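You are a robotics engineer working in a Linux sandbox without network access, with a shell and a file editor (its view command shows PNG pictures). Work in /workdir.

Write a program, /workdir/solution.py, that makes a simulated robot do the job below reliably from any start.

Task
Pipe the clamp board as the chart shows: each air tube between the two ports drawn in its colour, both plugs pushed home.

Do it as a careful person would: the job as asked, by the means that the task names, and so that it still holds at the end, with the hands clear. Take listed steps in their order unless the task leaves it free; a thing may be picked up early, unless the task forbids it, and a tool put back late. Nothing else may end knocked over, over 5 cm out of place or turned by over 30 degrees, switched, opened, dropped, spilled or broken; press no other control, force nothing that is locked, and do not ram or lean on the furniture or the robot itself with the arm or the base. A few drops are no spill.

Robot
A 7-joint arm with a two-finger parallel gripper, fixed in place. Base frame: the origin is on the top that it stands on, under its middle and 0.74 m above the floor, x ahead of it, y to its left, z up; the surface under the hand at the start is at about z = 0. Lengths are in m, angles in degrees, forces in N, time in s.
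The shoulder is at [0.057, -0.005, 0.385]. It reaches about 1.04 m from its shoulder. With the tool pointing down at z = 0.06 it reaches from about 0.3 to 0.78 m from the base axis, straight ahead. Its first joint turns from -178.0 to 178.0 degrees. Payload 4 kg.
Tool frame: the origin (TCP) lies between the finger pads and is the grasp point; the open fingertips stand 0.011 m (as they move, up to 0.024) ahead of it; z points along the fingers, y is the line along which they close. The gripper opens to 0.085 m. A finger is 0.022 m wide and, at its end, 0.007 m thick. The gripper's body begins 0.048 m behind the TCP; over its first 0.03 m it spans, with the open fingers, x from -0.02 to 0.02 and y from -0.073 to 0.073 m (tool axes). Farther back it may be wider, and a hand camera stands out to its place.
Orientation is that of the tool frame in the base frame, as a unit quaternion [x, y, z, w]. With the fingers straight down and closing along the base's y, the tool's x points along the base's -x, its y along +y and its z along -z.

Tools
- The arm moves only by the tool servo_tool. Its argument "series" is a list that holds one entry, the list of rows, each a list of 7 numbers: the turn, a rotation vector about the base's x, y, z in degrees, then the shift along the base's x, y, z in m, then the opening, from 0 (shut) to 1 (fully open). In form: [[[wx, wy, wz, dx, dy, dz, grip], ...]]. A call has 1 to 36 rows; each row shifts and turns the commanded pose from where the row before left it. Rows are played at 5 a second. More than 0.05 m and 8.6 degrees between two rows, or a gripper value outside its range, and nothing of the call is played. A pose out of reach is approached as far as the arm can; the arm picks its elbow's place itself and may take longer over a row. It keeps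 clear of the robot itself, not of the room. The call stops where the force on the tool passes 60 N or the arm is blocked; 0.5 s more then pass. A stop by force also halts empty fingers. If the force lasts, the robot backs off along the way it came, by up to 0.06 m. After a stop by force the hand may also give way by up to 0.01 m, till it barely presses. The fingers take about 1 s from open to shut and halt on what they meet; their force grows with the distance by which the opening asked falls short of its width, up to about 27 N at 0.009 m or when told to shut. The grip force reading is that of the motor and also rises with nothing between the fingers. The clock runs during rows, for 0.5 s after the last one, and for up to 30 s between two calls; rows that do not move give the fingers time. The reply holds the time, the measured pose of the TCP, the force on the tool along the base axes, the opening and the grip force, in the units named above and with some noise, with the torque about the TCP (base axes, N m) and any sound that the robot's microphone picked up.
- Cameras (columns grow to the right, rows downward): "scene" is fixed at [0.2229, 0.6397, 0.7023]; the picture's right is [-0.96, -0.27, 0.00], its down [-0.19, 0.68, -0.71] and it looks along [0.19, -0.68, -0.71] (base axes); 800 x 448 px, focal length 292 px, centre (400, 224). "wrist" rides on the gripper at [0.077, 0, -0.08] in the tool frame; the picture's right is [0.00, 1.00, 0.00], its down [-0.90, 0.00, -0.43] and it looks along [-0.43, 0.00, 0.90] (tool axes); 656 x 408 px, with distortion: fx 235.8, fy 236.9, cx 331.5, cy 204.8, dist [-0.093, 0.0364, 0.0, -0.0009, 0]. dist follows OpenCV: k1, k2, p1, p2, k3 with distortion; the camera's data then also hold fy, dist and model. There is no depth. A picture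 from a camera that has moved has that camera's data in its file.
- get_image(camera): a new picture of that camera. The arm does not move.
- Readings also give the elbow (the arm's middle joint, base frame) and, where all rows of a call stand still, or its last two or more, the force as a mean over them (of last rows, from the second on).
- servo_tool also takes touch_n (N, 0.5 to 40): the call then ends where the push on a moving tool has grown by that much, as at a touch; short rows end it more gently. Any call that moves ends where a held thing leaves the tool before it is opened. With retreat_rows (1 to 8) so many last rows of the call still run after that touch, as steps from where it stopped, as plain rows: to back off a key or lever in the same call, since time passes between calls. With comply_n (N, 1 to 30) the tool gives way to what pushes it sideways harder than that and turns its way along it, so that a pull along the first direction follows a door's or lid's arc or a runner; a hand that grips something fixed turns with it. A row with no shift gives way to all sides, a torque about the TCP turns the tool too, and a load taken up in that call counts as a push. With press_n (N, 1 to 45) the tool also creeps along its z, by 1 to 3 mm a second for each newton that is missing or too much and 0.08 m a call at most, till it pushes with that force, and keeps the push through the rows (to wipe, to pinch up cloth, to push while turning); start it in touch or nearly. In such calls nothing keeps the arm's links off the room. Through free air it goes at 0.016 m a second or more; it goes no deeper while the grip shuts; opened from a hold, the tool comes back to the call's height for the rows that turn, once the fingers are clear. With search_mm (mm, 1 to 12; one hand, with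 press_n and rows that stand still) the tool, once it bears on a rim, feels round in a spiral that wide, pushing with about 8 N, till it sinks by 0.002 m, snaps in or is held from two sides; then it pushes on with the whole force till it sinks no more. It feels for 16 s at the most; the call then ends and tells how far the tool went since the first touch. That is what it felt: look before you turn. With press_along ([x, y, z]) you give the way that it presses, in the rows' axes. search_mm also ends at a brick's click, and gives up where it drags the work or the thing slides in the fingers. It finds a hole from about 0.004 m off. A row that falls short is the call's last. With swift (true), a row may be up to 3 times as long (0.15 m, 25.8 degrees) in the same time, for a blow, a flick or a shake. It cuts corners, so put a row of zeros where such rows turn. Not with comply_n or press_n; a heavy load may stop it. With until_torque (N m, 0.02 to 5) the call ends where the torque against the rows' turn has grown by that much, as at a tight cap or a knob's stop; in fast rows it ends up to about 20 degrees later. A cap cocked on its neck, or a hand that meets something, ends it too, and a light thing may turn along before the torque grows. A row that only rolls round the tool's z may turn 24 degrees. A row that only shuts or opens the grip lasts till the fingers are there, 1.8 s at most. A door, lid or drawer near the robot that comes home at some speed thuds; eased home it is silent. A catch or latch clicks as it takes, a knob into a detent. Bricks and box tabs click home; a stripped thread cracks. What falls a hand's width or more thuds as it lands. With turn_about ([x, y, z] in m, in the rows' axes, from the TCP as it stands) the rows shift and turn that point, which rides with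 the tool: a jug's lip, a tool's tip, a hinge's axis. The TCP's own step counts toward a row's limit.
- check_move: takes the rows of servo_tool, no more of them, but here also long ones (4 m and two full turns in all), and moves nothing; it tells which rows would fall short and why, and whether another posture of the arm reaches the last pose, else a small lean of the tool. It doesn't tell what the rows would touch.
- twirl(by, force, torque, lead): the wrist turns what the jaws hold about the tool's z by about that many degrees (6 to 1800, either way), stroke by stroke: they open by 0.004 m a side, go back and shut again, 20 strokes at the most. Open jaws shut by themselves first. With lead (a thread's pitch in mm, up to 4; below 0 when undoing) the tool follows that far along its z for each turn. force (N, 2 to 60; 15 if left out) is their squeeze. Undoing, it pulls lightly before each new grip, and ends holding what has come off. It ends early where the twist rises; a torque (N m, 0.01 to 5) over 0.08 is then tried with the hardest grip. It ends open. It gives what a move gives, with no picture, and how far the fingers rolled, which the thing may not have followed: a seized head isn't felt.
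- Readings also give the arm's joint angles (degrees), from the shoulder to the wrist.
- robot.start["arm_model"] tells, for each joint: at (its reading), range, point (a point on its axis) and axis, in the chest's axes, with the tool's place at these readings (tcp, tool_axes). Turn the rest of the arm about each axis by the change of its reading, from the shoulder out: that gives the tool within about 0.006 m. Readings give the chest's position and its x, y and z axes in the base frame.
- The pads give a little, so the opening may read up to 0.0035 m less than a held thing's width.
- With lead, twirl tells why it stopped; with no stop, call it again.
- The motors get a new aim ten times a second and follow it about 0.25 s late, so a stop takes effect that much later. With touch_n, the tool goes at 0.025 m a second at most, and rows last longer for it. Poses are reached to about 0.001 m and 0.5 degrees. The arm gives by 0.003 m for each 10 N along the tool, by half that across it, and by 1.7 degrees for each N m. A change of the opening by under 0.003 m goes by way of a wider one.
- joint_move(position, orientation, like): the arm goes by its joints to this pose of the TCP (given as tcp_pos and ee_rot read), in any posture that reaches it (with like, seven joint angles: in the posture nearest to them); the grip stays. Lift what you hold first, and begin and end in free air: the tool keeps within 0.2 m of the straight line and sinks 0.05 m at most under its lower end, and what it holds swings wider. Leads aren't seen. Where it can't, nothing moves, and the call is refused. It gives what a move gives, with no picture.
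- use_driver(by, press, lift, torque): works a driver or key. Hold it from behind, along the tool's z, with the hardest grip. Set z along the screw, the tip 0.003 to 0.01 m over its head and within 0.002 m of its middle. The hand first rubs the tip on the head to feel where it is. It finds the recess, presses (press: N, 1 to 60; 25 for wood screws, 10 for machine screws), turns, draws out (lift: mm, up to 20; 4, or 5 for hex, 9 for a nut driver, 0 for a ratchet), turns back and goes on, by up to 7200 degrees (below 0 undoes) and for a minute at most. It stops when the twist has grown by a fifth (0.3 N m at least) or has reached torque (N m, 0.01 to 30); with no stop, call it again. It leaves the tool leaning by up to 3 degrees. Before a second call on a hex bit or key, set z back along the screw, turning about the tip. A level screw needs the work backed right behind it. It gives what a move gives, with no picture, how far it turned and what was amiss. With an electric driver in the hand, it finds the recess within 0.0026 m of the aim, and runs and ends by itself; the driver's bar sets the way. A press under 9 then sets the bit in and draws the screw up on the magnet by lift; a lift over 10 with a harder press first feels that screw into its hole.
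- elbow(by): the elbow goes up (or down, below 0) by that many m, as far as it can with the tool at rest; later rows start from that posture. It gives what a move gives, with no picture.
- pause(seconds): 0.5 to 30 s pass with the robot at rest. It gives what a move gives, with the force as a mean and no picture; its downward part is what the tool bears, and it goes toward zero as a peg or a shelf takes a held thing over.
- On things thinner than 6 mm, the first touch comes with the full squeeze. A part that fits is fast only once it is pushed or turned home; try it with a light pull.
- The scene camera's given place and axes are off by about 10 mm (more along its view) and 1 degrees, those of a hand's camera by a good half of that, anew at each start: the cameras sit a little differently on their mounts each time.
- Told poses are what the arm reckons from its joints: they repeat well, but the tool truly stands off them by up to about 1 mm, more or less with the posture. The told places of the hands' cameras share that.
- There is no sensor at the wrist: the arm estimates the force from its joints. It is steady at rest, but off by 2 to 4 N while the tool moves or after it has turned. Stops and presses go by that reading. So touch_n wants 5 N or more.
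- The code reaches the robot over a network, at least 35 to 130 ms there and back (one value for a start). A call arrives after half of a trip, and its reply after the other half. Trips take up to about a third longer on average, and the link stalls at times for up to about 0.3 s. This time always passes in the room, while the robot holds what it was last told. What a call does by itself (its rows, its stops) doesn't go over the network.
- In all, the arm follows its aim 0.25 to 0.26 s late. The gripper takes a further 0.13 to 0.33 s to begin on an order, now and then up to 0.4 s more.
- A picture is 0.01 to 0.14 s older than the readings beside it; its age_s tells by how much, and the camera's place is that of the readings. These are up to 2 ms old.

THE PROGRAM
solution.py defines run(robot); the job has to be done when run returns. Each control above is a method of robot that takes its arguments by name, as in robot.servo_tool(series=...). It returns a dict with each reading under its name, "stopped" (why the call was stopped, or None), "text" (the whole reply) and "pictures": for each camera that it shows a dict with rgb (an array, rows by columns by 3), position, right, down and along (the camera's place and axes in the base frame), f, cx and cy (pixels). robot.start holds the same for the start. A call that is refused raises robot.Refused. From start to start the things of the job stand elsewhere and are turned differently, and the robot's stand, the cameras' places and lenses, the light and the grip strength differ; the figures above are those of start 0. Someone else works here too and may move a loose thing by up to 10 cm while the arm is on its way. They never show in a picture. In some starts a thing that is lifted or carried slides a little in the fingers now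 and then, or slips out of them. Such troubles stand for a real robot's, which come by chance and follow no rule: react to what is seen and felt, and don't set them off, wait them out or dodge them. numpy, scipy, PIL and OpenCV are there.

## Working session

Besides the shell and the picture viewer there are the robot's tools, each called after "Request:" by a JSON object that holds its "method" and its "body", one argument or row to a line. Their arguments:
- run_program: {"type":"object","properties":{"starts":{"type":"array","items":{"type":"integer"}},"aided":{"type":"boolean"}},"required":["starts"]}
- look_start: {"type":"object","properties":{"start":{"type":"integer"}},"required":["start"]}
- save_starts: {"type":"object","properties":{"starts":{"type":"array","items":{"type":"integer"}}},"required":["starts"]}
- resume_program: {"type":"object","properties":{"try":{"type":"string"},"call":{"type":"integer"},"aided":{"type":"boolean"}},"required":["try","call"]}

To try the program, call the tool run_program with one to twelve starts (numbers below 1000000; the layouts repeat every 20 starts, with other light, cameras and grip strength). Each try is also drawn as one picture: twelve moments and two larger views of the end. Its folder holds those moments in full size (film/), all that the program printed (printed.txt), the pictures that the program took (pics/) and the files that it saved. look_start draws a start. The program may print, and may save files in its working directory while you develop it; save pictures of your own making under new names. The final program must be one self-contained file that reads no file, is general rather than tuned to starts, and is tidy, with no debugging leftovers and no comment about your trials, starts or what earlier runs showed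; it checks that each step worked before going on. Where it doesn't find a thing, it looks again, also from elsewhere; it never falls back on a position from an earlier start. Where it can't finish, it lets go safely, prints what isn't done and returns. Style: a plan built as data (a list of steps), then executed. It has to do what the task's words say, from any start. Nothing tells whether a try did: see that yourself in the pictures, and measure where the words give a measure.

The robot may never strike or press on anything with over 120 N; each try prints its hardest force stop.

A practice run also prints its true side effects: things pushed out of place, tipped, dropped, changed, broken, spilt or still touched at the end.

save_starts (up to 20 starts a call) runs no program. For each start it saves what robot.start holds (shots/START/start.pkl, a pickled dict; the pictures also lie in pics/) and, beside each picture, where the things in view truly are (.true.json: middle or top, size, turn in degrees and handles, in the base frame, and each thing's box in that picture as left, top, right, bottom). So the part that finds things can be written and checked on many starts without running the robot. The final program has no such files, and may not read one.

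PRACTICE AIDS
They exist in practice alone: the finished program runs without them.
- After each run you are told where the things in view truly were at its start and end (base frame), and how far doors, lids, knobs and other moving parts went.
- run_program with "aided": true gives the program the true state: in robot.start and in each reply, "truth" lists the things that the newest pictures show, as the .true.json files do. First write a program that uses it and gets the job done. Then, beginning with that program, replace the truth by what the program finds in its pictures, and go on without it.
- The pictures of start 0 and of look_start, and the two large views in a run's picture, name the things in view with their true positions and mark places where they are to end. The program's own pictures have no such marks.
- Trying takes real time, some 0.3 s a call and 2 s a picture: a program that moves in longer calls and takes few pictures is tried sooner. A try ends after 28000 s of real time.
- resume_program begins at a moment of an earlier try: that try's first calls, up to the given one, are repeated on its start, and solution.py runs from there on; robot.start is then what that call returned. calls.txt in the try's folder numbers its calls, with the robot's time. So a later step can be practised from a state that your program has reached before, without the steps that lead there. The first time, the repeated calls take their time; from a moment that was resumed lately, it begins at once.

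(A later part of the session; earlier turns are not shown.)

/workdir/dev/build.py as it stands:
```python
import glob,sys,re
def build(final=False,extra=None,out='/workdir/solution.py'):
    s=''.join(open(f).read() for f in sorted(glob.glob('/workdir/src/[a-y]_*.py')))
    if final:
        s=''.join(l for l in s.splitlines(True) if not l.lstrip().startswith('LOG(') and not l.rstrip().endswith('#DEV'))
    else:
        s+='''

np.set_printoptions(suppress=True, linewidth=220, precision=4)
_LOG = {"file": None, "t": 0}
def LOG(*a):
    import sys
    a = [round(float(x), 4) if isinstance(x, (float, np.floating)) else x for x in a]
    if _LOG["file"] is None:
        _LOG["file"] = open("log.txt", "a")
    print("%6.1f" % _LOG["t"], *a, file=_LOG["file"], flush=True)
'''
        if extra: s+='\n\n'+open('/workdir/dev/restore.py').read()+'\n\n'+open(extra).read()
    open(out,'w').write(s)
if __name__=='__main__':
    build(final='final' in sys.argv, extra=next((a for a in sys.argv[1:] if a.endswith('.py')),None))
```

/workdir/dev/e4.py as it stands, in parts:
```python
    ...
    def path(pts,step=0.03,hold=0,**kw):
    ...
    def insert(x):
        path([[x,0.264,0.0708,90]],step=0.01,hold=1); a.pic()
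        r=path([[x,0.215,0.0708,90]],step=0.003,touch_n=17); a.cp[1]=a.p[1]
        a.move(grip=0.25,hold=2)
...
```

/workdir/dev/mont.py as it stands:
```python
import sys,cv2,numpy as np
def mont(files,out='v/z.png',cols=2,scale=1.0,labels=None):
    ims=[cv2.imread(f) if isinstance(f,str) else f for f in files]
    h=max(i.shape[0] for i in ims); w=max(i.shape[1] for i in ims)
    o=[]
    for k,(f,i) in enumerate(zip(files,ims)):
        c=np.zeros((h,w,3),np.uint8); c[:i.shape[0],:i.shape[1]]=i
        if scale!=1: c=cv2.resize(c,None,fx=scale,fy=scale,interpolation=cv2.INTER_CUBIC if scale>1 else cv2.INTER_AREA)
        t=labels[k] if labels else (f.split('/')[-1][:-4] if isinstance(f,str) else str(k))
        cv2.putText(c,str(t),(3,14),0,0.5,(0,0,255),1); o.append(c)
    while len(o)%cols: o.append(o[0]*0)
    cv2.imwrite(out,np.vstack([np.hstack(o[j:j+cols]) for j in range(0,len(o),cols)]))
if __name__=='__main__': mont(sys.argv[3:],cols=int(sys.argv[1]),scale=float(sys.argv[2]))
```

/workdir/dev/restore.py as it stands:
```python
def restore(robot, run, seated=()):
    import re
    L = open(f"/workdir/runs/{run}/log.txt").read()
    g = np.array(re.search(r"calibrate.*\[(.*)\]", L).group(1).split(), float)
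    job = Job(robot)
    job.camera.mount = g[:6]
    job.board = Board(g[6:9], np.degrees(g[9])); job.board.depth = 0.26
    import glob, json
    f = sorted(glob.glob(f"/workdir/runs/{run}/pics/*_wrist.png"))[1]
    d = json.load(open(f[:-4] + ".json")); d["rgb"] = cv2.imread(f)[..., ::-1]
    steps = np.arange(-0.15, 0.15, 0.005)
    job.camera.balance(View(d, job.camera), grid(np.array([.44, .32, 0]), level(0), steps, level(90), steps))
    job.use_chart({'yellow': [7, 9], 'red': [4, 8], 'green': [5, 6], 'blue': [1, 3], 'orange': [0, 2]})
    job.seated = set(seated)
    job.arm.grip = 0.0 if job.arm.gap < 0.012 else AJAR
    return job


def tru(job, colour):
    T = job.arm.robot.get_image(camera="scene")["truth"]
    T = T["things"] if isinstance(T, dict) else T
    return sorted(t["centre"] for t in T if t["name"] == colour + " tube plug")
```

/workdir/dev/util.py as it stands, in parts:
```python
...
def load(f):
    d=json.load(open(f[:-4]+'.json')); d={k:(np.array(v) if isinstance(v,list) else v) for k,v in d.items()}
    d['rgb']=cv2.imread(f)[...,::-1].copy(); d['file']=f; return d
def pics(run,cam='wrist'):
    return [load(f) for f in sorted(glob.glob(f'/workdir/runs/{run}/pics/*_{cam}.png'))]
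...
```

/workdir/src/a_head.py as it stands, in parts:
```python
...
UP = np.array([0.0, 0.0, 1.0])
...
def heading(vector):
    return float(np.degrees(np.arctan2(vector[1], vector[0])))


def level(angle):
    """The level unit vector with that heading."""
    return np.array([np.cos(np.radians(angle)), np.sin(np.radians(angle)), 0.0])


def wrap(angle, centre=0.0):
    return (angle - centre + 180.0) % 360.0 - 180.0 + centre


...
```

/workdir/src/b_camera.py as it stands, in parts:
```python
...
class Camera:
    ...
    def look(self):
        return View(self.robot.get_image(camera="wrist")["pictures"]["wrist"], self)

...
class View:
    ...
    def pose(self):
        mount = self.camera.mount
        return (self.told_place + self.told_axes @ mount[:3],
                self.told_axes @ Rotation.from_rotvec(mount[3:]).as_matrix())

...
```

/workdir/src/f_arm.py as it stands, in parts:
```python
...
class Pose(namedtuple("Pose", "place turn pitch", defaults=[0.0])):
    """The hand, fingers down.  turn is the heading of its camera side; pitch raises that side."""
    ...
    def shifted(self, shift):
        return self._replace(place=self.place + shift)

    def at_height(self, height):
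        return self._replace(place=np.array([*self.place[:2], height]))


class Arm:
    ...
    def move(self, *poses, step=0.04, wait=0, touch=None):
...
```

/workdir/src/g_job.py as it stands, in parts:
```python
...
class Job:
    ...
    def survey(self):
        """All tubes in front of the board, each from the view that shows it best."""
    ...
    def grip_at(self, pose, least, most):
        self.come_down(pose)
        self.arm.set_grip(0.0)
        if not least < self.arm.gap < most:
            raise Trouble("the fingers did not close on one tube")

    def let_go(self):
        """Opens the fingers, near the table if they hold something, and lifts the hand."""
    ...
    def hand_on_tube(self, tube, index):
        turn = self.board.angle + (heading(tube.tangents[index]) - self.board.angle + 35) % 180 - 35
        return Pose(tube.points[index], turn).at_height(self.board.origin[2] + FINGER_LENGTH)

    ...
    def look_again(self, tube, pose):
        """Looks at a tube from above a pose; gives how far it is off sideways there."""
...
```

View /workdir/v/z.png

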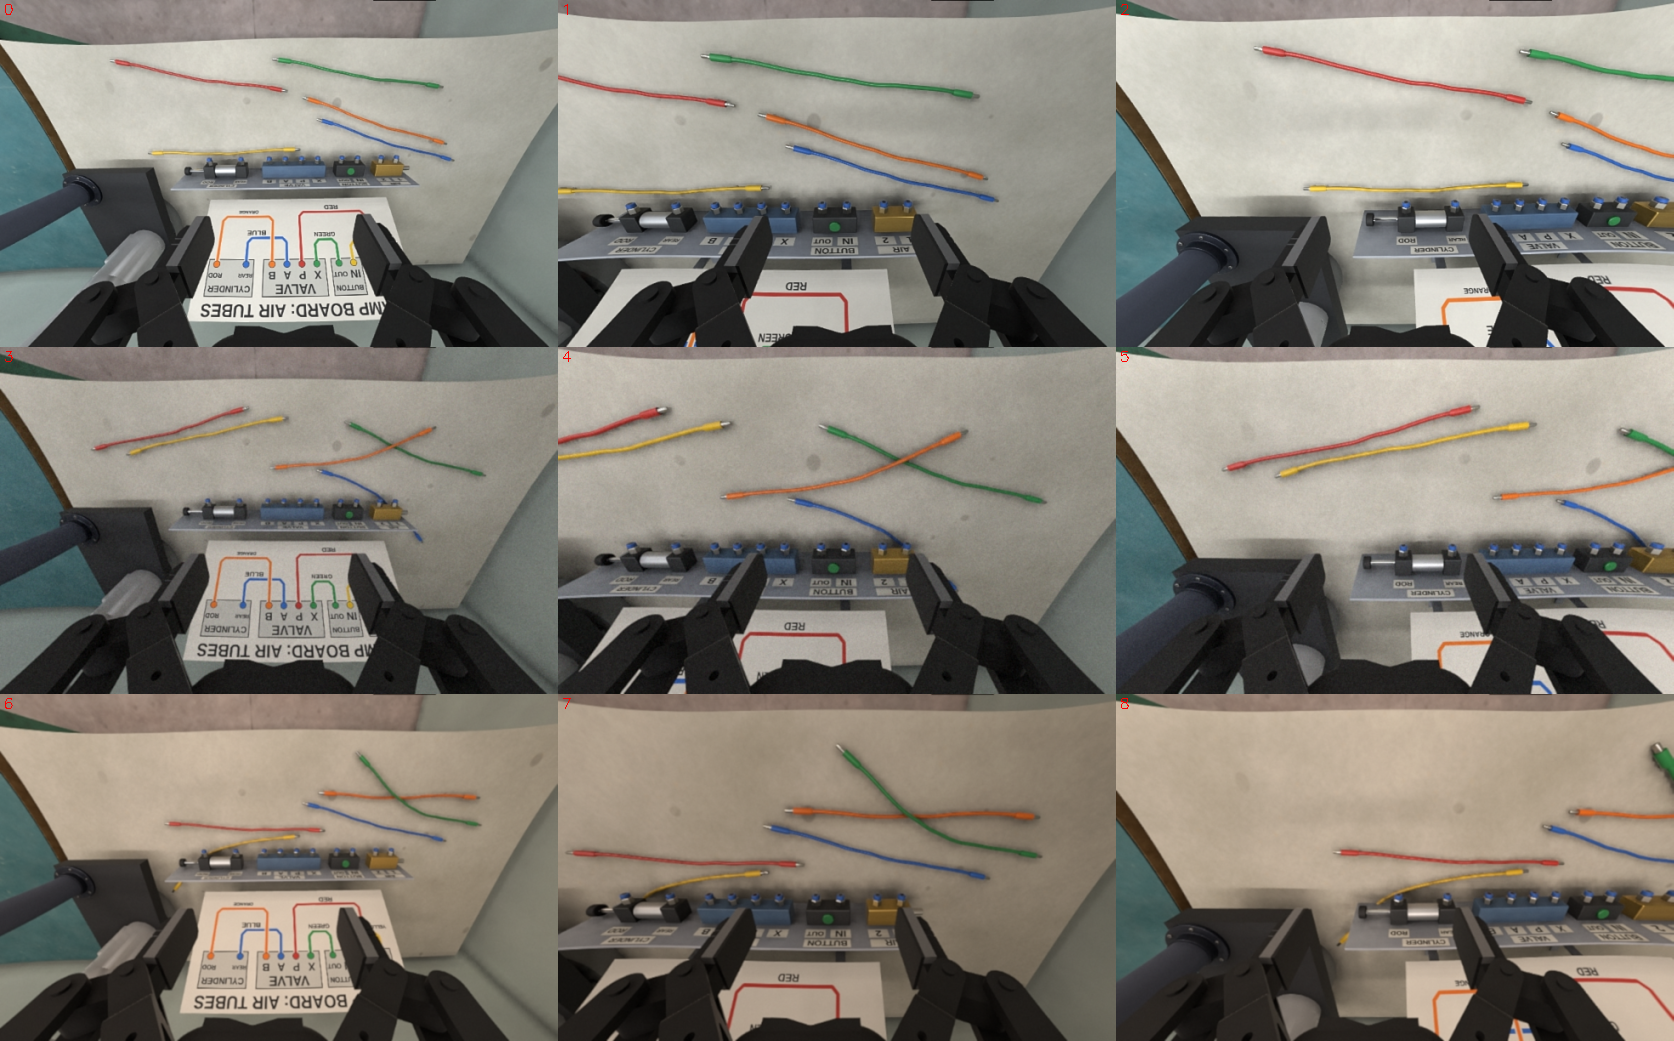

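```bash
cd /workdir && sed -n '120,127p' runs/009_start15/calls.txt | cut -c1-120; grep -A6 -B4 "move blue" runs/009_start15/log.txt | sed 's/elbow.*//' | cut -c1-170 | head -12;  sed -n '92,99p' runs/009_start17/calls.txt | cut -c1-120; grep -A4 -B2 -E "(move|rake) yellow" runs/009_start17/log.txt | sed 's/elbow.*//' | cut -c1-170 | head -18
cat > dev/x3.py <<'E'
def run(robot):
    job = restore(robot, "009_start15"); arm = job.arm
    def show(tag): print(tag, arm.pose.place, round(arm.pose.turn), tru(job, "blue"), robot.pause(seconds=0.5)["wrist_force"]); job.camera.look()
    show("start")
    arm.move(arm.pose.shifted(0.004*UP))
    for k in range(4):
        arm.move(arm.pose.shifted(np.array([0.03, 0, 0])), step=0.005, touch=15); show(k)
    job.let_go(); show("free")
    job.survey()
    for z in (0.024, 0.11):
      for pitch in (0, 15, 30):
        out = []
        for r in np.arange(0.70, 0.95, 0.01):
            arm.move(Pose(np.array([0.55, 0.38, 0.2]), 38, pitch))
            d = np.array([0.06, 0, z]) + r * level(38) - arm.pose.place
            t = robot.check_move(series=[[[0, 0, 0, *map(float, d), 0.26]]])["text"]
            if "short" in t and "no row" not in t.lower(): print(z, pitch, round(r, 2), t[:150]); break
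E
python3 dev/build.py dev/x3.py
```

```text
120 208.3 s servo_tool
121 208.4 s get_image
122 210.4 s servo_tool
123 211.7 s servo_tool
124 213.9 s servo_tool
125 217.0 s servo_tool
126 217.9 s servo_tool
127 220.2 s servo_tool
 208.3       at [0.6275 0.3044 0.1115] -32.8 0.0 F [-0.2, 1.2, 0.6] gap 0.0224    
 210.4       at [0.6272 0.3046 0.036 ] -32.6 0.0 F [-0.8, 0.8, -1.4] gap 0.0224    
 211.7       at [0.6264 0.3048 0.0242] -32.6 0.0 F [0.5, -1.1, 3.2] gap 0.022   12 
 213.9       at [0.6265 0.3049 0.0243] -32.6 0.0 F [2.1, 1.3, 3.7] gap 0.0048    
 213.9 move blue held 0.056 from 0.3668 0.0753 to -0.18 Lane(end=np.float64(0.065), out=np.float64(0.11180000000000005))
 217.0       at [0.5272 0.2921 0.0829] 4.6 11.7 F [4.4, -2.0, -0.8] gap 0.0048 stopped in row 13: the arm was blocked; the commanded pose is now the measured one   
 217.0 TROUBLE a move stopped: stopped in row 13: the arm was blocked; the commanded pose is now the measured one
 217.9       at [0.5306 0.295  0.0829] 4.2 11.9 F [5.2, -6.2, -1.6] gap 0.0048   20 
 220.2       at [0.5286 0.2968 0.042 ] 4.5 12.2 F [4.4, -3.3, -0.1] gap 0.0048   10 
 222.4       at [0.5284 0.2968 0.0415] 4.3 12.2 F [1.1, 0.2, 0.8] gap 0.022    
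 223.7       at [0.5255 0.3014 0.1211] 4.8 11.7 F [1.2, 0.1, -0.1] gap 0.022    
--
92 168.1 s servo_tool
93 169.1 s servo_tool
94 170.2 s servo_tool
95 171.4 s servo_tool
96 173.1 s servo_tool
97 175.3 s servo_tool
98 176.3 s servo_tool
99 177.9 s servo_tool
 143.4    option yellow len 0.232 [ 0.0015 -0.0186  0.1152  0.0066  0.2311  0.0173] cost -0.4472 None []
 143.4    option green len 0.396 [0.3761 0.2077 0.5352 0.0894 0.7263 0.0505] cost -0.299 None []
 143.4 rake yellow Pose(place=array([0.4583, 0.2406, 0.027 ]), turn=np.float64(90.05826254219473), pitch=-35)
 145.8       at [0.4584 0.2984 0.1082] 90.0 -35.2 F [1.4, 1.2, -0.6] gap 0.0    
 147.9       at [0.458  0.2468 0.0369] 90.0 -34.9 F [0.9, 1.7, -0.7] gap 0.0    
 148.9       at [0.4581 0.247  0.0372] 90.0 -34.7 F [1.1, 1.8, -0.4] gap 0.0    
 150.3       at [0.4588 0.2408 0.0271] 89.9 -35.4 F [-1.6, 1.1, 0.4] gap 0.0   12 
--
 171.4       at [0.4153 0.3135 0.0242] 26.6 -0.1 F [-1.3, -1.8, 0.3] gap 0.0221   12 
 173.1       at [0.4153 0.3135 0.0242] 26.6 -0.1 F [-1.9, -2.1, 0.3] gap 0.0051    
 173.1 move yellow held 0.35 from 0.1561 0.0836 to 0.126 Lane(end=np.float64(0.17), out=np.float64(0.2236000000000001))
 175.3       at [0.3721 0.3557 0.0627] 14.5 -12.4 F [-1.9, -1.2, -2.6] gap 0.0051 stopped in row 8: the arm was blocked (hand on something outside); the commanded pose is
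 175.3 TROUBLE a move stopped: stopped in row 8: the arm was blocked (hand on something outside); the commanded pose is now the measured one
 176.3       at [0.3739 0.3558 0.0643] 14.4 -12.5 F [-3.0, -3.1, -2.1] gap 0.0051   20 
 177.9       at [0.3756 0.358  0.0404] 14.3 -12.2 F [-1.1, -1.2, 0.0] gap 0.0051   10 
--
 196.3       at [0.3662 0.36   0.0249] 34.2 -0.2 F [-2.2, -1.2, 2.1] gap 0.0221   12 
 198.2       at [0.3662 0.36   0.0248] 34.2 -0.2 F [-2.8, -1.9, 1.9] gap 0.0051    
```

Request:
{"method": "resume_program", "body": {
  "try": "009_start15",
  "call": 124,
  "aided": true
}}

```text
start 15: the program ran to its end; ended at 307 s after 185 calls; force stops 0; side effects: none; picture: runs/011_start15/film.png
truly, at the start (base frame, m): green air tube middle [0.787, 0.335, 0.004]; green tube plug middle [0.968, 0.29, 0.005], turned 43.0 degrees; green tube plug middle [0.611, 0.397, 0.005], turned -80.0 degrees; red air tube middle [0.166, 0.385, 0.004]; red tube plug middle [0.348, 0.428, 0.005], turned -66.0 degrees; red tube plug middle [-0.018, 0.352, 0.005], turned 95.0 degrees; orange air tube middle [0.619, 0.328, 0.006]; orange tube plug middle [0.794, 0.39, 0.006], turned 132.0 degrees; orange tube plug middle [0.436, 0.298, 0.005], turned -84.0 degrees; yellow air tube middle [0.253, 0.376, 0.004]; yellow tube plug middle [0.437, 0.408, 0.005], turned -64.0 degrees; yellow tube plug middle [0.07, 0.34, 0.005], turned 101.0 degrees; blue air tube middle [0.719, 0.204, 0.004]; blue tube plug middle [0.866, 0.09, 0.005], turned -134.0 degrees; blue tube plug middle [0.553, 0.285, 0.005], turned 72.0 degrees
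truly, at the end (base frame, m): green air tube middle [0.164, 0.381, 0.004]; green tube plug middle [0.351, 0.384, 0.006], turned -90.0 degrees; green tube plug middle [-0.023, 0.384, 0.006], turned 90.0 degrees; red air tube middle [0.2, 0.418, 0.004]; red tube plug middle [0.387, 0.413, 0.005], turned -94.0 degrees; red tube plug middle [0.013, 0.421, 0.005], turned 91.0 degrees; orange air tube middle [0.355, 0.301, 0.004]; orange tube plug middle [0.54, 0.28, 0.005], turned 83.0 degrees; orange tube plug middle [0.168, 0.306, 0.005], turned -91.0 degrees; yellow air tube middle [0.234, 0.455, 0.004]; yellow tube plug middle [0.421, 0.454, 0.005], turned 93.0 degrees; yellow tube plug middle [0.047, 0.46, 0.005], turned -95.0 degrees; blue air tube middle [0.752, 0.221, 0.005]; blue tube plug middle [0.78, 0.039, 0.005], turned 13.0 degrees; blue tube plug middle [0.686, 0.388, 0.005], turned -151.0 degrees
start [0.6265 0.3048 0.0242] -33 [[0.588, 0.332, 0.006], [0.784, 0.041, 0.005]] [2.1, 1.2, 3.9]
0 [0.6561 0.3044 0.0278] -33 [[0.618, 0.331, 0.009]] [-2.0, 1.4, -0.5]
1 [0.6867 0.3039 0.0285] -33 [[0.648, 0.331, 0.009]] [0.4, 0.9, 0.4]
2 [0.7165 0.3043 0.0279] -33 [[0.678, 0.331, 0.009]] [-0.3, 1.5, -0.9]
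3 [0.73   0.3033 0.028 ] -33 [[0.692, 0.33, 0.009]] [-0.2, 0.1, -0.6]
free [0.7295 0.3026 0.1202] -33 [[0.686, 0.388, 0.005]] [-0.3, -0.6, 0.2]
0.024 0 0.74 would fall short: row 1 (row 1: joint 4 at its end (1 is at the shoulder); short by 0.008 m and 0.0 degrees; no clear posture reaches the last pose fr
0.024 15 0.82 would fall short: row 1 (row 1: joint 4 at its end (1 is at the shoulder); short by 0.009 m and 0.0 degrees; no clear posture reaches the last pose fr
0.024 30 0.89 would fall short: row 1 (row 1: joint 4 at its end (1 is at the shoulder); short by 0.006 m and 0.0 degrees; no clear posture reaches the last pose fr
0.11 0 0.75 would fall short: row 1 (row 1: joint 4 at its end (1 is at the shoulder); short by 0.018 m and 0.0 degrees; no clear posture reaches the last pose fr
0.11 15 0.82 would fall short: row 1 (row 1: joint 4 at its end (1 is at the shoulder); short by 0.005 m and 0.0 degrees; no clear posture reaches the last pose fr
0.11 30 0.9 would fall short: row 1 (row 1: joint 4 at its end (1 is at the shoulder); short by 0.01 m and 0.0 degrees; no clear posture reaches the last pose fro
```

```bash
cd /workdir && grep -A4 -B1 -E "(move|rake) blue" runs/009_start15/log.txt | sed 's/elbow.*//' | cut -c1-150 | head -10; ls runs/011_start15/pics/*png | tail -16 | xargs -n1 basename | tr '\n' ' '; python3 -c "
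import sys; sys.path.insert(0,'dev')
from util import *
P=pics('011_start15','scene')[-6:]; W=pics('011_start15'); S=[p for p in W if abs(p['position'][2]-0.32)<0.01 and p['position'][0]>.45]
S0=[p for p in pics('009_start15') if abs(p['position'][2]-0.32)<0.01 and p['position'][0]>.45]
ims=[p['rgb'][190:330,200:380,::-1] for p in P[::2]]+[p['rgb'][160:300,330:510,::-1] for p in (S0[0],S0[-1],S[-1])]
mont(ims,cols=3,scale=2.6)
"
```

```text
 213.9       at [0.6265 0.3049 0.0243] -32.6 0.0 F [2.1, 1.3, 3.7] gap 0.0048    
 213.9 move blue held 0.056 from 0.3668 0.0753 to -0.18 Lane(end=np.float64(0.065), out=np.float64(0.11180000000000005))
 217.0       at [0.5272 0.2921 0.0829] 4.6 11.7 F [4.4, -2.0, -0.8] gap 0.0048 stopped in row 13: the arm was blocked; the commanded pose is now the m
 217.0 TROUBLE a move stopped: stopped in row 13: the arm was blocked; the commanded pose is now the measured one
 217.9       at [0.5306 0.295  0.0829] 4.2 11.9 F [5.2, -6.2, -1.6] gap 0.0048   20 
 220.2       at [0.5286 0.2968 0.042 ] 4.5 12.2 F [4.4, -3.3, -0.1] gap 0.0048   10 
--
 263.1       at [0.4968 0.3054 0.0249] -14.3 0.1 F [1.5, -0.2, 0.4] gap 0.01    
 263.1 move blue held 0.016 from 0.2371 0.0757 to -0.18 Lane(end=np.float64(0.065), out=np.float64(0.11180000000000005))
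 265.3       at [0.4404 0.3436 0.0812] -6.3 0.2 F [0.5, -0.1, 1.0] gap 0.0 stopped in row 9: the held thing left the tool; the commanded pose is now t
153_scene.png 155_wrist.png 158_scene.png 160_wrist.png 162_scene.png 164_wrist.png 166_scene.png 168_wrist.png 170_scene.png 172_wrist.png 175_scene.png 177_wrist.png 179_wrist.png 181_wrist.png 
```

View /workdir/v/z.png

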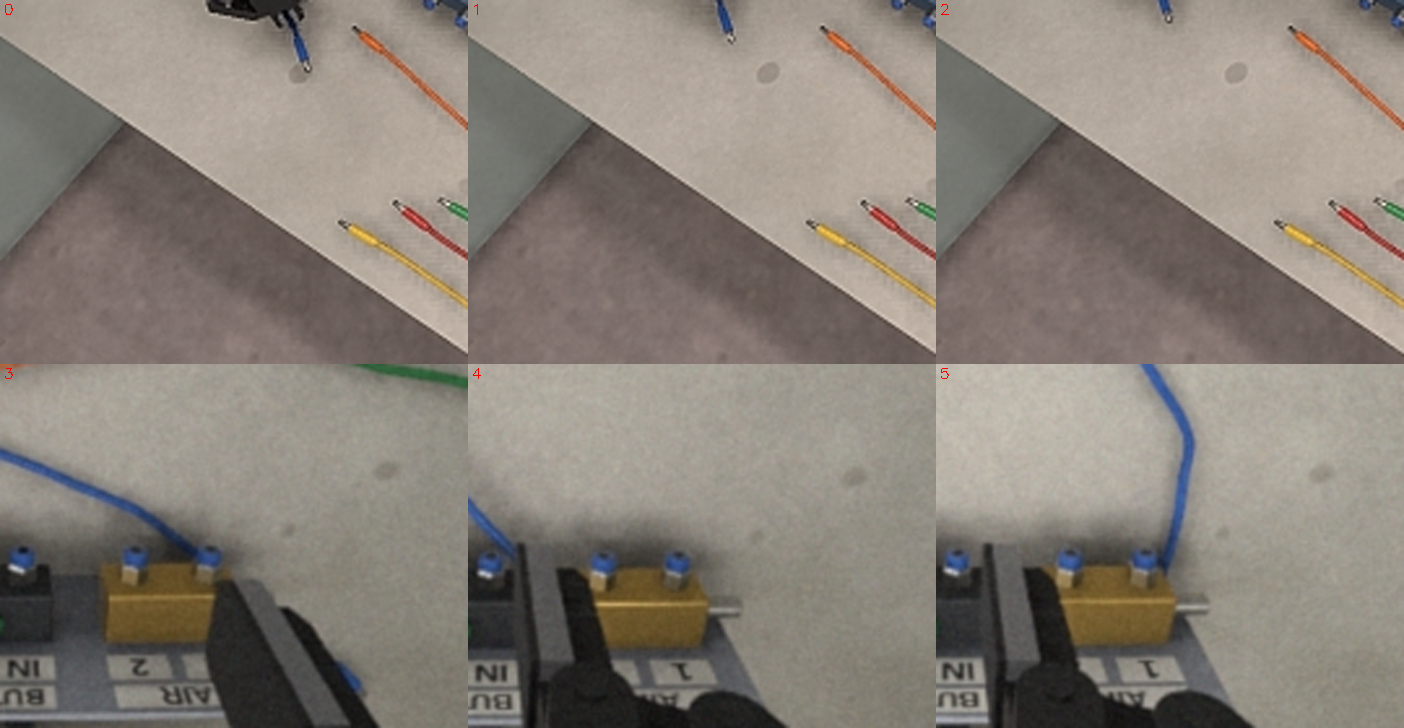

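```bash
cd /workdir && cat > dev/x3.py <<'E'
def run(robot):
    s15 = robot.start["tcp_pos"][0] > 0.5
    colour = "blue" if s15 else "yellow"
    job = restore(robot, "009_start15" if s15 else "009_start17"); arm = job.arm
    def show(tag, r=None): print(tag, arm.pose.place, round(arm.pose.turn), round(arm.pose.pitch), tru(job, colour), r and (r["wrist_force"], (r["stopped"] or "")[:40], r["elbow"]))
    job.let_go()
    tube = job.survey()[colour]
    cross = np.array([0.76 if s15 else 0.215, 0.178, 0.004])
    R = 0.15 if s15 else 0.17
    i = np.abs(np.linalg.norm(tube.points - cross, axis=1) - R).argmin()
    print(tube.points[[0, 5, -6, -1]])
    pose = job.hand_on_tube(tube, i)
    if abs(wrap(pose.turn - heading(pose.place - cross))) > 90: pose = pose._replace(turn=wrap(pose.turn + 180, 90))
    job.grip_at(pose.shifted(job.look_again(tube, pose.at_height(0.11))), 0.002, 0.0112)
    show("start")
    b0, b1, el = heading(pose.place - cross), (25 if s15 else 143), np.radians(20 if s15 else 30)
    def at(k, r):
        b, e = b0 + (b1 - b0) * k, el * min(1, 3 * k)
        return Pose(cross + 0.02 * UP + r * (level(b) * np.cos(e) + UP * np.sin(e)), b, (35 if s15 else 0) * min(1, 2 * k))
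    show("swung", arm.move(*[at(k / 6, 0.95 * R) for k in range(1, 7)], step=0.02, touch=20))
    for k in range(1, 6):
        show(k, arm.move(at(1, R + 0.015 * k), step=0.004, touch=25))
    arm.move(arm.pose.shifted(np.array([0, 0.06, 0])), step=0.005, touch=15)
    show("out", arm.move(Pose(np.array([0.55 if s15 else 0.2, 0.42, 0.1]), 120), step=0.005, touch=15))
    job.let_go(); job.survey()
E
python3 dev/build.py dev/x3.py
```

```text
(no output)
```

Request:
{"method": "resume_program", "body": {
  "try": "009_start15",
  "call": 124,
  "aided": true
}}

```text
start 15: the program ran to its end; ended at 261 s after 39 calls; force stops 0; side effects: none; picture: runs/012_start15/film.png
truly, at the start (base frame, m): green air tube middle [0.787, 0.335, 0.004]; green tube plug middle [0.968, 0.29, 0.005], turned 43.0 degrees; green tube plug middle [0.611, 0.397, 0.005], turned -80.0 degrees; red air tube middle [0.166, 0.385, 0.004]; red tube plug middle [0.348, 0.428, 0.005], turned -66.0 degrees; red tube plug middle [-0.018, 0.352, 0.005], turned 95.0 degrees; orange air tube middle [0.619, 0.328, 0.006]; orange tube plug middle [0.794, 0.39, 0.006], turned 132.0 degrees; orange tube plug middle [0.436, 0.298, 0.005], turned -84.0 degrees; yellow air tube middle [0.253, 0.376, 0.004]; yellow tube plug middle [0.437, 0.408, 0.005], turned -64.0 degrees; yellow tube plug middle [0.07, 0.34, 0.005], turned 101.0 degrees; blue air tube middle [0.719, 0.204, 0.004]; blue tube plug middle [0.866, 0.09, 0.005], turned -134.0 degrees; blue tube plug middle [0.553, 0.285, 0.005], turned 72.0 degrees
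truly, at the end (base frame, m): green air tube middle [0.164, 0.381, 0.004]; green tube plug middle [0.351, 0.384, 0.006], turned -90.0 degrees; green tube plug middle [-0.023, 0.384, 0.006], turned 90.0 degrees; red air tube middle [0.2, 0.418, 0.004]; red tube plug middle [0.387, 0.413, 0.005], turned -94.0 degrees; red tube plug middle [0.013, 0.421, 0.005], turned 91.0 degrees; orange air tube middle [0.355, 0.301, 0.004]; orange tube plug middle [0.54, 0.28, 0.005], turned 83.0 degrees; orange tube plug middle [0.168, 0.306, 0.005], turned -91.0 degrees; yellow air tube middle [0.234, 0.455, 0.004]; yellow tube plug middle [0.421, 0.454, 0.005], turned 93.0 degrees; yellow tube plug middle [0.047, 0.46, 0.005], turned -95.0 degrees; blue air tube middle [0.738, 0.218, 0.009]; blue tube plug middle [0.782, 0.04, 0.005], turned -168.0 degrees; blue tube plug middle [0.674, 0.39, 0.005], turned 14.0 degrees
[[0.5818 0.338  0.0042]
 [0.5979 0.3262 0.0042]
 [0.7306 0.2243 0.0042]
 [0.7443 0.2098 0.0042]]
start [0.6574 0.2863 0.0243] 148 0 [[0.589, 0.333, 0.005]] None
swung [0.6941 0.2915 0.0515] 126 7 [[0.647, 0.363, 0.033]] ([-1.2, 2.5, -0.7], 'stopped in row 4: the arm was blocked (u', [0.4769, 0.055, 0.4068])
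1 [0.7107 0.2821 0.0651] 122 8 [[0.669, 0.357, 0.049]] ([-1.6, 1.5, 1.0], 'stopped in row 4: the arm was blocked (u', [0.475, 0.0641, 0.4081])
2 [0.7291 0.2746 0.0791] 117 8 [[0.694, 0.353, 0.064]] ([-0.4, 0.1, -0.7], 'stopped in row 4: the arm was blocked (u', [0.4741, 0.0731, 0.4079])
3 [0.7347 0.2718 0.0851] 116 9 [[0.701, 0.35, 0.071]] ([0.5, 1.8, 1.1], 'stopped in row 2: the arm was blocked; t', [0.472, 0.0819, 0.4063])
4 [0.7408 0.2693 0.0888] 115 9 [[0.708, 0.349, 0.074]] ([-1.3, -0.3, 0.2], 'stopped in row 2: the arm was blocked; t', [0.4711, 0.0911, 0.4031])
5 [0.7721 0.2796 0.0939] 100 11 [[0.762, 0.366, 0.081]] ([-1.3, 0.2, -0.5], 'stopped in row 10: the arm was blocked (', [0.4689, 0.0979, 0.399])
out [0.7139 0.3038 0.0891] 105 7 [[0.697, 0.387, 0.07]] ([1.2, -2.1, -2.8], 'stopped in row 17: the force on the tool', [0.4741, 0.0521, 0.444])
```

Request:
{"method": "resume_program", "body": {
  "try": "009_start17",
  "call": 96,
  "aided": true
}}

```text
start 17: the program ran to its end; ended at 236 s after 35 calls; force stops 0; side effects: none; picture: runs/013_start17/film.png
truly, at the start (base frame, m): green air tube middle [0.796, 0.334, 0.006]; green tube plug middle [0.973, 0.283, 0.005], turned 68.0 degrees; green tube plug middle [0.641, 0.432, 0.005], turned 137.0 degrees; red air tube middle [0.357, 0.271, 0.004]; red tube plug middle [0.544, 0.264, 0.005], turned -89.0 degrees; red tube plug middle [0.171, 0.286, 0.005], turned 80.0 degrees; orange air tube middle [0.752, 0.351, 0.004]; orange tube plug middle [0.938, 0.351, 0.005], turned -92.0 degrees; orange tube plug middle [0.565, 0.356, 0.005], turned 75.0 degrees; yellow air tube middle [0.301, 0.205, 0.007]; yellow tube plug middle [0.479, 0.247, 0.005], turned 96.0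 degrees; yellow tube plug middle [0.15, 0.109, 0.026], turned -43.0 degrees; blue air tube middle [0.707, 0.28, 0.004]; blue tube plug middle [0.89, 0.24, 0.005], turned -99.0 degrees; blue tube plug middle [0.526, 0.327, 0.005], turned 73.0 degrees
truly, at the end (base frame, m): green air tube middle [0.796, 0.334, 0.006]; green tube plug middle [0.973, 0.283, 0.005], turned 68.0 degrees; green tube plug middle [0.641, 0.432, 0.005], turned 137.0 degrees; red air tube middle [0.2, 0.414, 0.004]; red tube plug middle [0.387, 0.408, 0.005], turned -96.0 degrees; orange air tube middle [0.752, 0.351, 0.004]; orange tube plug middle [0.938, 0.351, 0.005], turned -92.0 degrees; orange tube plug middle [0.565, 0.356, 0.005], turned 75.0 degrees; yellow air tube middle [0.215, 0.345, 0.007]; yellow tube plug middle [0.179, 0.187, 0.005], turned 138.0 degrees; blue air tube middle [0.13, 0.341, 0.004]; blue tube plug middle [0.317, 0.338, 0.006], turned 99.0 degrees; blue tube plug middle [-0.057, 0.35, 0.005], turned -97.0 degrees
[[0.2453 0.2096 0.0047]
 [0.2624 0.2197 0.0047]
 [0.4368 0.3221 0.0047]
 [0.4541 0.3319 0.0047]]
start [0.3521 0.2789 0.0247] 31 0 [[0.152, 0.107, 0.027], [0.444, 0.329, 0.005]] None
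swung [0.1037 0.2625 0.1041] 143 0 [[0.025, 0.326, 0.06], [0.236, 0.082, 0.029]] ([3.6, 0.0, -1.9], '', [0.11, 0.24, 0.727])
1 [0.0882 0.2704 0.115 ] 143 0 [[0.009, 0.333, 0.071], [0.219, 0.077, 0.006]] ([4.7, -7.9, -3.3], '', [0.0998, 0.2292, 0.7351])
2 [0.0772 0.2823 0.1241] 143 0 [[-0.002, 0.345, 0.08], [0.193, 0.078, 0.009]] ([6.4, -3.6, -4.9], '', [0.0837, 0.2221, 0.742])
3 [0.0642 0.2941 0.134 ] 143 1 [[-0.015, 0.358, 0.092]] ([1.3, 0.1, -0.3], '', [0.076, 0.212, 0.748])
4 [0.0561 0.2984 0.1386] 143 0 [[-0.023, 0.362, 0.096]] ([-1.3, 1.0, 0.1], '', [0.0689, 0.21, 0.7499])
5 [0.0452 0.3055 0.1468] 143 0 [[-0.034, 0.369, 0.104]] ([-0.4, -2.1, 0.3], '', [0.062, 0.2031, 0.7529])
out [0.1999 0.4211 0.1011] 120 0 [[0.152, 0.51, 0.058], [0.178, 0.195, 0.005]] ([0.1, 1.3, -1.4], '', [0.1541, 0.278, 0.6861])
```

```bash
cd /workdir && grep "  at" runs/012_start15/log.txt | sed -E 's/F \[[^]]*\] gap [0-9.]+//; s/; the commanded.*elbow/ elbow/' | cut -c1-200 | head -16; python3 - <<'E'
import re,glob,numpy as np
R=[]
for f in glob.glob('/workdir/runs/00[89]*/log.txt'):
    for l in open(f):
        m=re.search(r'at \[(.*?)\] (\S+) (\S+) F.*elbow \[(.*?)\] J7 (\S+)',l)
        if m: R.append([*map(float,m[1].split()),float(m[2]),float(m[3]),*map(float,m[4].split(',')),float(m[5])])
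R=np.array(R); np.set_printoptions(suppress=True,precision=2,linewidth=200)
print(len(R)); o=np.argsort(R[:,7]); print(R[o[:160:10]])
import pickle
s=pickle.load(open('/workdir/shots/0/start.pkl','rb')); print(s['arm_model'])
E
```

```text
 215.7       at [0.6264 0.3043 0.0241] -32.7 0.0     elbow [0.455, 0.0941, 0.4929] J7 -82.4
 217.0       at [0.6255 0.3041 0.1191] -32.7 0.0     elbow [0.4381, 0.0831, 0.551] J7 -81.3
 221.4       at [0.621  0.3289 0.2401] 90.1 0.1     elbow [0.4349, 0.0749, 0.5611] J7 37.0
 224.4       at [0.2493 0.3303 0.2404] 90.2 -0.2     elbow [0.3299, 0.067, 0.7012] J7 -15.9
 227.8       at [0.6577 0.2862 0.1092] 147.4 0.0     elbow [0.4719, 0.038, 0.4641] J7 94.8
 229.7       at [0.6582 0.2864 0.0367] 147.4 -0.1     elbow [0.4769, 0.041, 0.4249] J7 94.2
 230.6       at [0.6573 0.2858 0.0352] 147.8 -0.1     elbow [0.477, 0.04, 0.4249] J7 94.5
 231.6       at [0.6581 0.2866 0.0362] 147.4 0.1     elbow [0.4768, 0.044, 0.4239] J7 94.8
 232.9       at [0.6574 0.2863 0.0244] 147.8 0.3    12 elbow [0.4779, 0.0389, 0.4141] J7 94.7
 234.6       at [0.6574 0.2863 0.0243] 147.8 0.3     elbow [0.4779, 0.0389, 0.4141] J7 94.7
 236.8       at [0.6941 0.2915 0.0515] 126.4 7.1  stopped in row 4: the arm was blocked (upper arm on something outside) elbow [0.4769, 0.055, 0.4068] J7 87.8
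 238.1       at [0.7107 0.2821 0.0651] 122.2 7.6  stopped in row 4: the arm was blocked (upper arm on something outside) elbow [0.475, 0.0641, 0.4081] J7 88.3
 239.5       at [0.7291 0.2746 0.0791] 117.2 8.5  stopped in row 4: the arm was blocked (upper arm on something outside) elbow [0.4741, 0.0731, 0.4079] J7 88.3
 240.5       at [0.7347 0.2718 0.0851] 116.4 8.7  stopped in row 2: the arm was blocked elbow [0.472, 0.0819, 0.4063] J7 90.0
 241.4       at [0.7408 0.2693 0.0888] 115.2 8.8  stopped in row 2: the arm was blocked elbow [0.4711, 0.0911, 0.4031] J7 91.3
 242.4       at [0.7422 0.2684 0.0889] 113.6 9.3    25 elbow [0.4658, 0.11, 0.3939] J7 93.4
746
[[  0.62   0.29   0.03  90.2  -34.9    0.38   0.26   0.33  51.9 ]
 [  0.61   0.28   0.09  90.6  -34.9    0.36   0.29   0.44  54.5 ]
 [  0.66   0.36   0.04  -7.9    0.2    0.38   0.26   0.45 -26.4 ]
 [  0.65   0.38   0.02 -22.     0.2    0.42   0.21   0.46 -58.4 ]
 [  0.64   0.39   0.03  -3.6    0.2    0.41   0.23   0.46 -37.2 ]
 [  0.65   0.38   0.04 -22.4    0.1    0.42   0.2    0.47 -58.7 ]
 [  0.58   0.3    0.11 141.2    0.1    0.47   0.01   0.48  72.1 ]
 [  0.63   0.3    0.02 -32.6    0.     0.46   0.1    0.49 -82.5 ]
 [  0.62   0.28   0.04  90.2  -15.     0.38   0.24   0.5   58.9 ]
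 [  0.64   0.39   0.11  -3.6    0.     0.4    0.22   0.51 -37.2 ]
 [  0.62   0.32   0.04  10.9   -0.3    0.42   0.17   0.53 -23.4 ]
 [  0.7    0.28   0.15  89.7   -0.2    0.41   0.17   0.53  70.4 ]
 [  0.62   0.33   0.24  90.1    0.     0.44   0.07   0.54  35.2 ]
 [  0.5    0.31   0.02 -14.8    0.1    0.44   0.09   0.55 -88.7 ]
 [  0.62   0.33   0.24  89.8   -0.2    0.43   0.08   0.56  36.7 ]
 [  0.56   0.31   0.02 -13.4    0.1    0.37   0.21   0.57 -38.6 ]]
{'at': [-30.69, 21.08, -63.61, 94.78, 19.37, 76.3, 143.91], 'range': [[-175.0, 175.0], [-126.0, 126.0], [-175.0, 175.0], [2.0, 145.0], [-175.0, 175.0], [-117.0, 117.0], [-175.0, 175.0]], 'point': [[0.06, 0.0, -0.1283], [0.0573, -0.0046, 0.0], [0.1191, -0.0487, 0.1963], [0.181, -0.0822, 0.3947], [0.3415, 0.0422, 0.3474], [0.4246, 0.1029, 0.3222], [0.4245, 0.1031, 0.1548]], 'axis': [[0.0, 0.0, 1.0], [0.5104, 0.86, 0.0], [-0.3092, 0.1835, -0.9331], [-0.492, 0.8088, 0.3221], [-0.7853, -0.572, 0.237], [-0.5888, 0.8083, 0.0], [0.0001, 0.0001, 1.0]], 'slides': [False, False, False, False, False, False, False], 'tcp': [0.4245, 0.103, 0.0127], 'tool_axes': [[-1.0, 0.0002, 0.0001], [0.0002, 1.0, -0.0001], [-0.0001, -0.0001, -1.0]]}
```

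```bash
cd /workdir && sed -i 's/^    tube = job.survey()\[colour\]/    tube = job.survey()[colour]\n    for _ in range(2):\n        r = robot.elbow(by=0.3); arm.note(r); print(r["text"][:160].replace("\\n", " "), r["elbow"], r["joint angles"])/' dev/x3.py && python3 dev/build.py dev/x3.py
```

```text
(no output)
```

Request:
{"method": "resume_program", "body": {
  "try": "009_start15",
  "call": 124,
  "aided": true
}}

```text
start 15: the program ran to its end; ended at 288 s after 39 calls; force stops 0; side effects: none; picture: runs/014_start15/film.png
truly, at the start (base frame, m): green air tube middle [0.787, 0.335, 0.004]; green tube plug middle [0.968, 0.29, 0.005], turned 43.0 degrees; green tube plug middle [0.611, 0.397, 0.005], turned -80.0 degrees; red air tube middle [0.166, 0.385, 0.004]; red tube plug middle [0.348, 0.428, 0.005], turned -66.0 degrees; red tube plug middle [-0.018, 0.352, 0.005], turned 95.0 degrees; orange air tube middle [0.619, 0.328, 0.006]; orange tube plug middle [0.794, 0.39, 0.006], turned 132.0 degrees; orange tube plug middle [0.436, 0.298, 0.005], turned -84.0 degrees; yellow air tube middle [0.253, 0.376, 0.004]; yellow tube plug middle [0.437, 0.408, 0.005], turned -64.0 degrees; yellow tube plug middle [0.07, 0.34, 0.005], turned 101.0 degrees; blue air tube middle [0.719, 0.204, 0.004]; blue tube plug middle [0.866, 0.09, 0.005], turned -134.0 degrees; blue tube plug middle [0.553, 0.285, 0.005], turned 72.0 degrees
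truly, at the end (base frame, m): green air tube middle [0.164, 0.381, 0.004]; green tube plug middle [0.351, 0.384, 0.006], turned -90.0 degrees; green tube plug middle [-0.023, 0.384, 0.006], turned 90.0 degrees; red air tube middle [0.2, 0.418, 0.004]; red tube plug middle [0.387, 0.413, 0.005], turned -94.0 degrees; red tube plug middle [0.013, 0.421, 0.005], turned 91.0 degrees; orange air tube middle [0.355, 0.301, 0.004]; orange tube plug middle [0.54, 0.28, 0.005], turned 83.0 degrees; orange tube plug middle [0.168, 0.306, 0.005], turned -91.0 degrees; yellow air tube middle [0.234, 0.455, 0.004]; yellow tube plug middle [0.421, 0.454, 0.005], turned 93.0 degrees; yellow tube plug middle [0.047, 0.46, 0.005], turned -95.0 degrees; blue air tube middle [0.611, 0.339, 0.004]; blue tube plug middle [0.744, 0.215, 0.005], turned 54.0 degrees; blue tube plug middle [0.511, 0.494, 0.005], turned -151.0 degrees
time: 226.7 tcp_pos: [0.2492, 0.3307, 0.2399] ee_rot: [0.707, 0.707, -0.001, 0.0] wrist_force: [2.4, -0.2, 2.0] moment: [0.27, 0.53, 0.07] finger_gap: 0.0216 gr [0.2048, 0.1071, 0.7652] [38.3, 25.8, -29.3, 112.1, 17.0, 46.5, 13.0]
time: 227.9 tcp_pos: [0.2493, 0.3304, 0.2398] ee_rot: [0.707, 0.707, -0.001, 0.0] wrist_force: [2.2, 0.4, 1.4] moment: [0.21, 0.55, 0.05] finger_gap: 0.0216 gri [0.177, 0.1201, 0.771] [47.8, 23.7, -16.3, 112.4, 9.1, 45.2, 20.8]
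[[0.5818 0.338  0.0042]
 [0.5979 0.3262 0.0042]
 [0.7306 0.2243 0.0042]
 [0.7443 0.2098 0.0042]]
start [0.6579 0.2864 0.0244] 148 0 [[0.589, 0.333, 0.005]] None
swung [0.8786 0.2347 0.0694] 25 35 [[0.955, 0.274, 0.091]] ([-5.6, -1.8, -5.0], '', [0.4621, 0.0749, 0.4831])
1 [0.9032 0.2448 0.084 ] 25 35 [[0.979, 0.284, 0.105]] ([-0.7, -0.1, -0.3], '', [0.465, 0.0859, 0.461])
2 [0.9137 0.2479 0.0858] 25 35 [[0.99, 0.287, 0.107]] ([-0.3, -0.7, -0.2], '', [0.468, 0.0881, 0.4412])
3 [0.9262 0.2555 0.09  ] 25 35 [[1.003, 0.294, 0.111]] ([-0.3, 0.0, -0.7], '', [0.4689, 0.0949, 0.407])
4 [0.9318 0.2602 0.0931] 25 35 [[1.009, 0.297, 0.114]] ([0.8, -0.2, -0.6], '', [0.4689, 0.1002, 0.3709])
5 [0.9338 0.2604 0.0952] 25 36 [[1.011, 0.298, 0.116]] ([-0.2, 0.2, -0.6], '', [0.468, 0.1002, 0.3712])
out [0.5538 0.4222 0.1033] 120 0 [[0.509, 0.492, 0.073], [0.735, 0.22, 0.007]] ([-0.2, 0.1, 0.1], '', [0.3671, 0.222, 0.5669])
```

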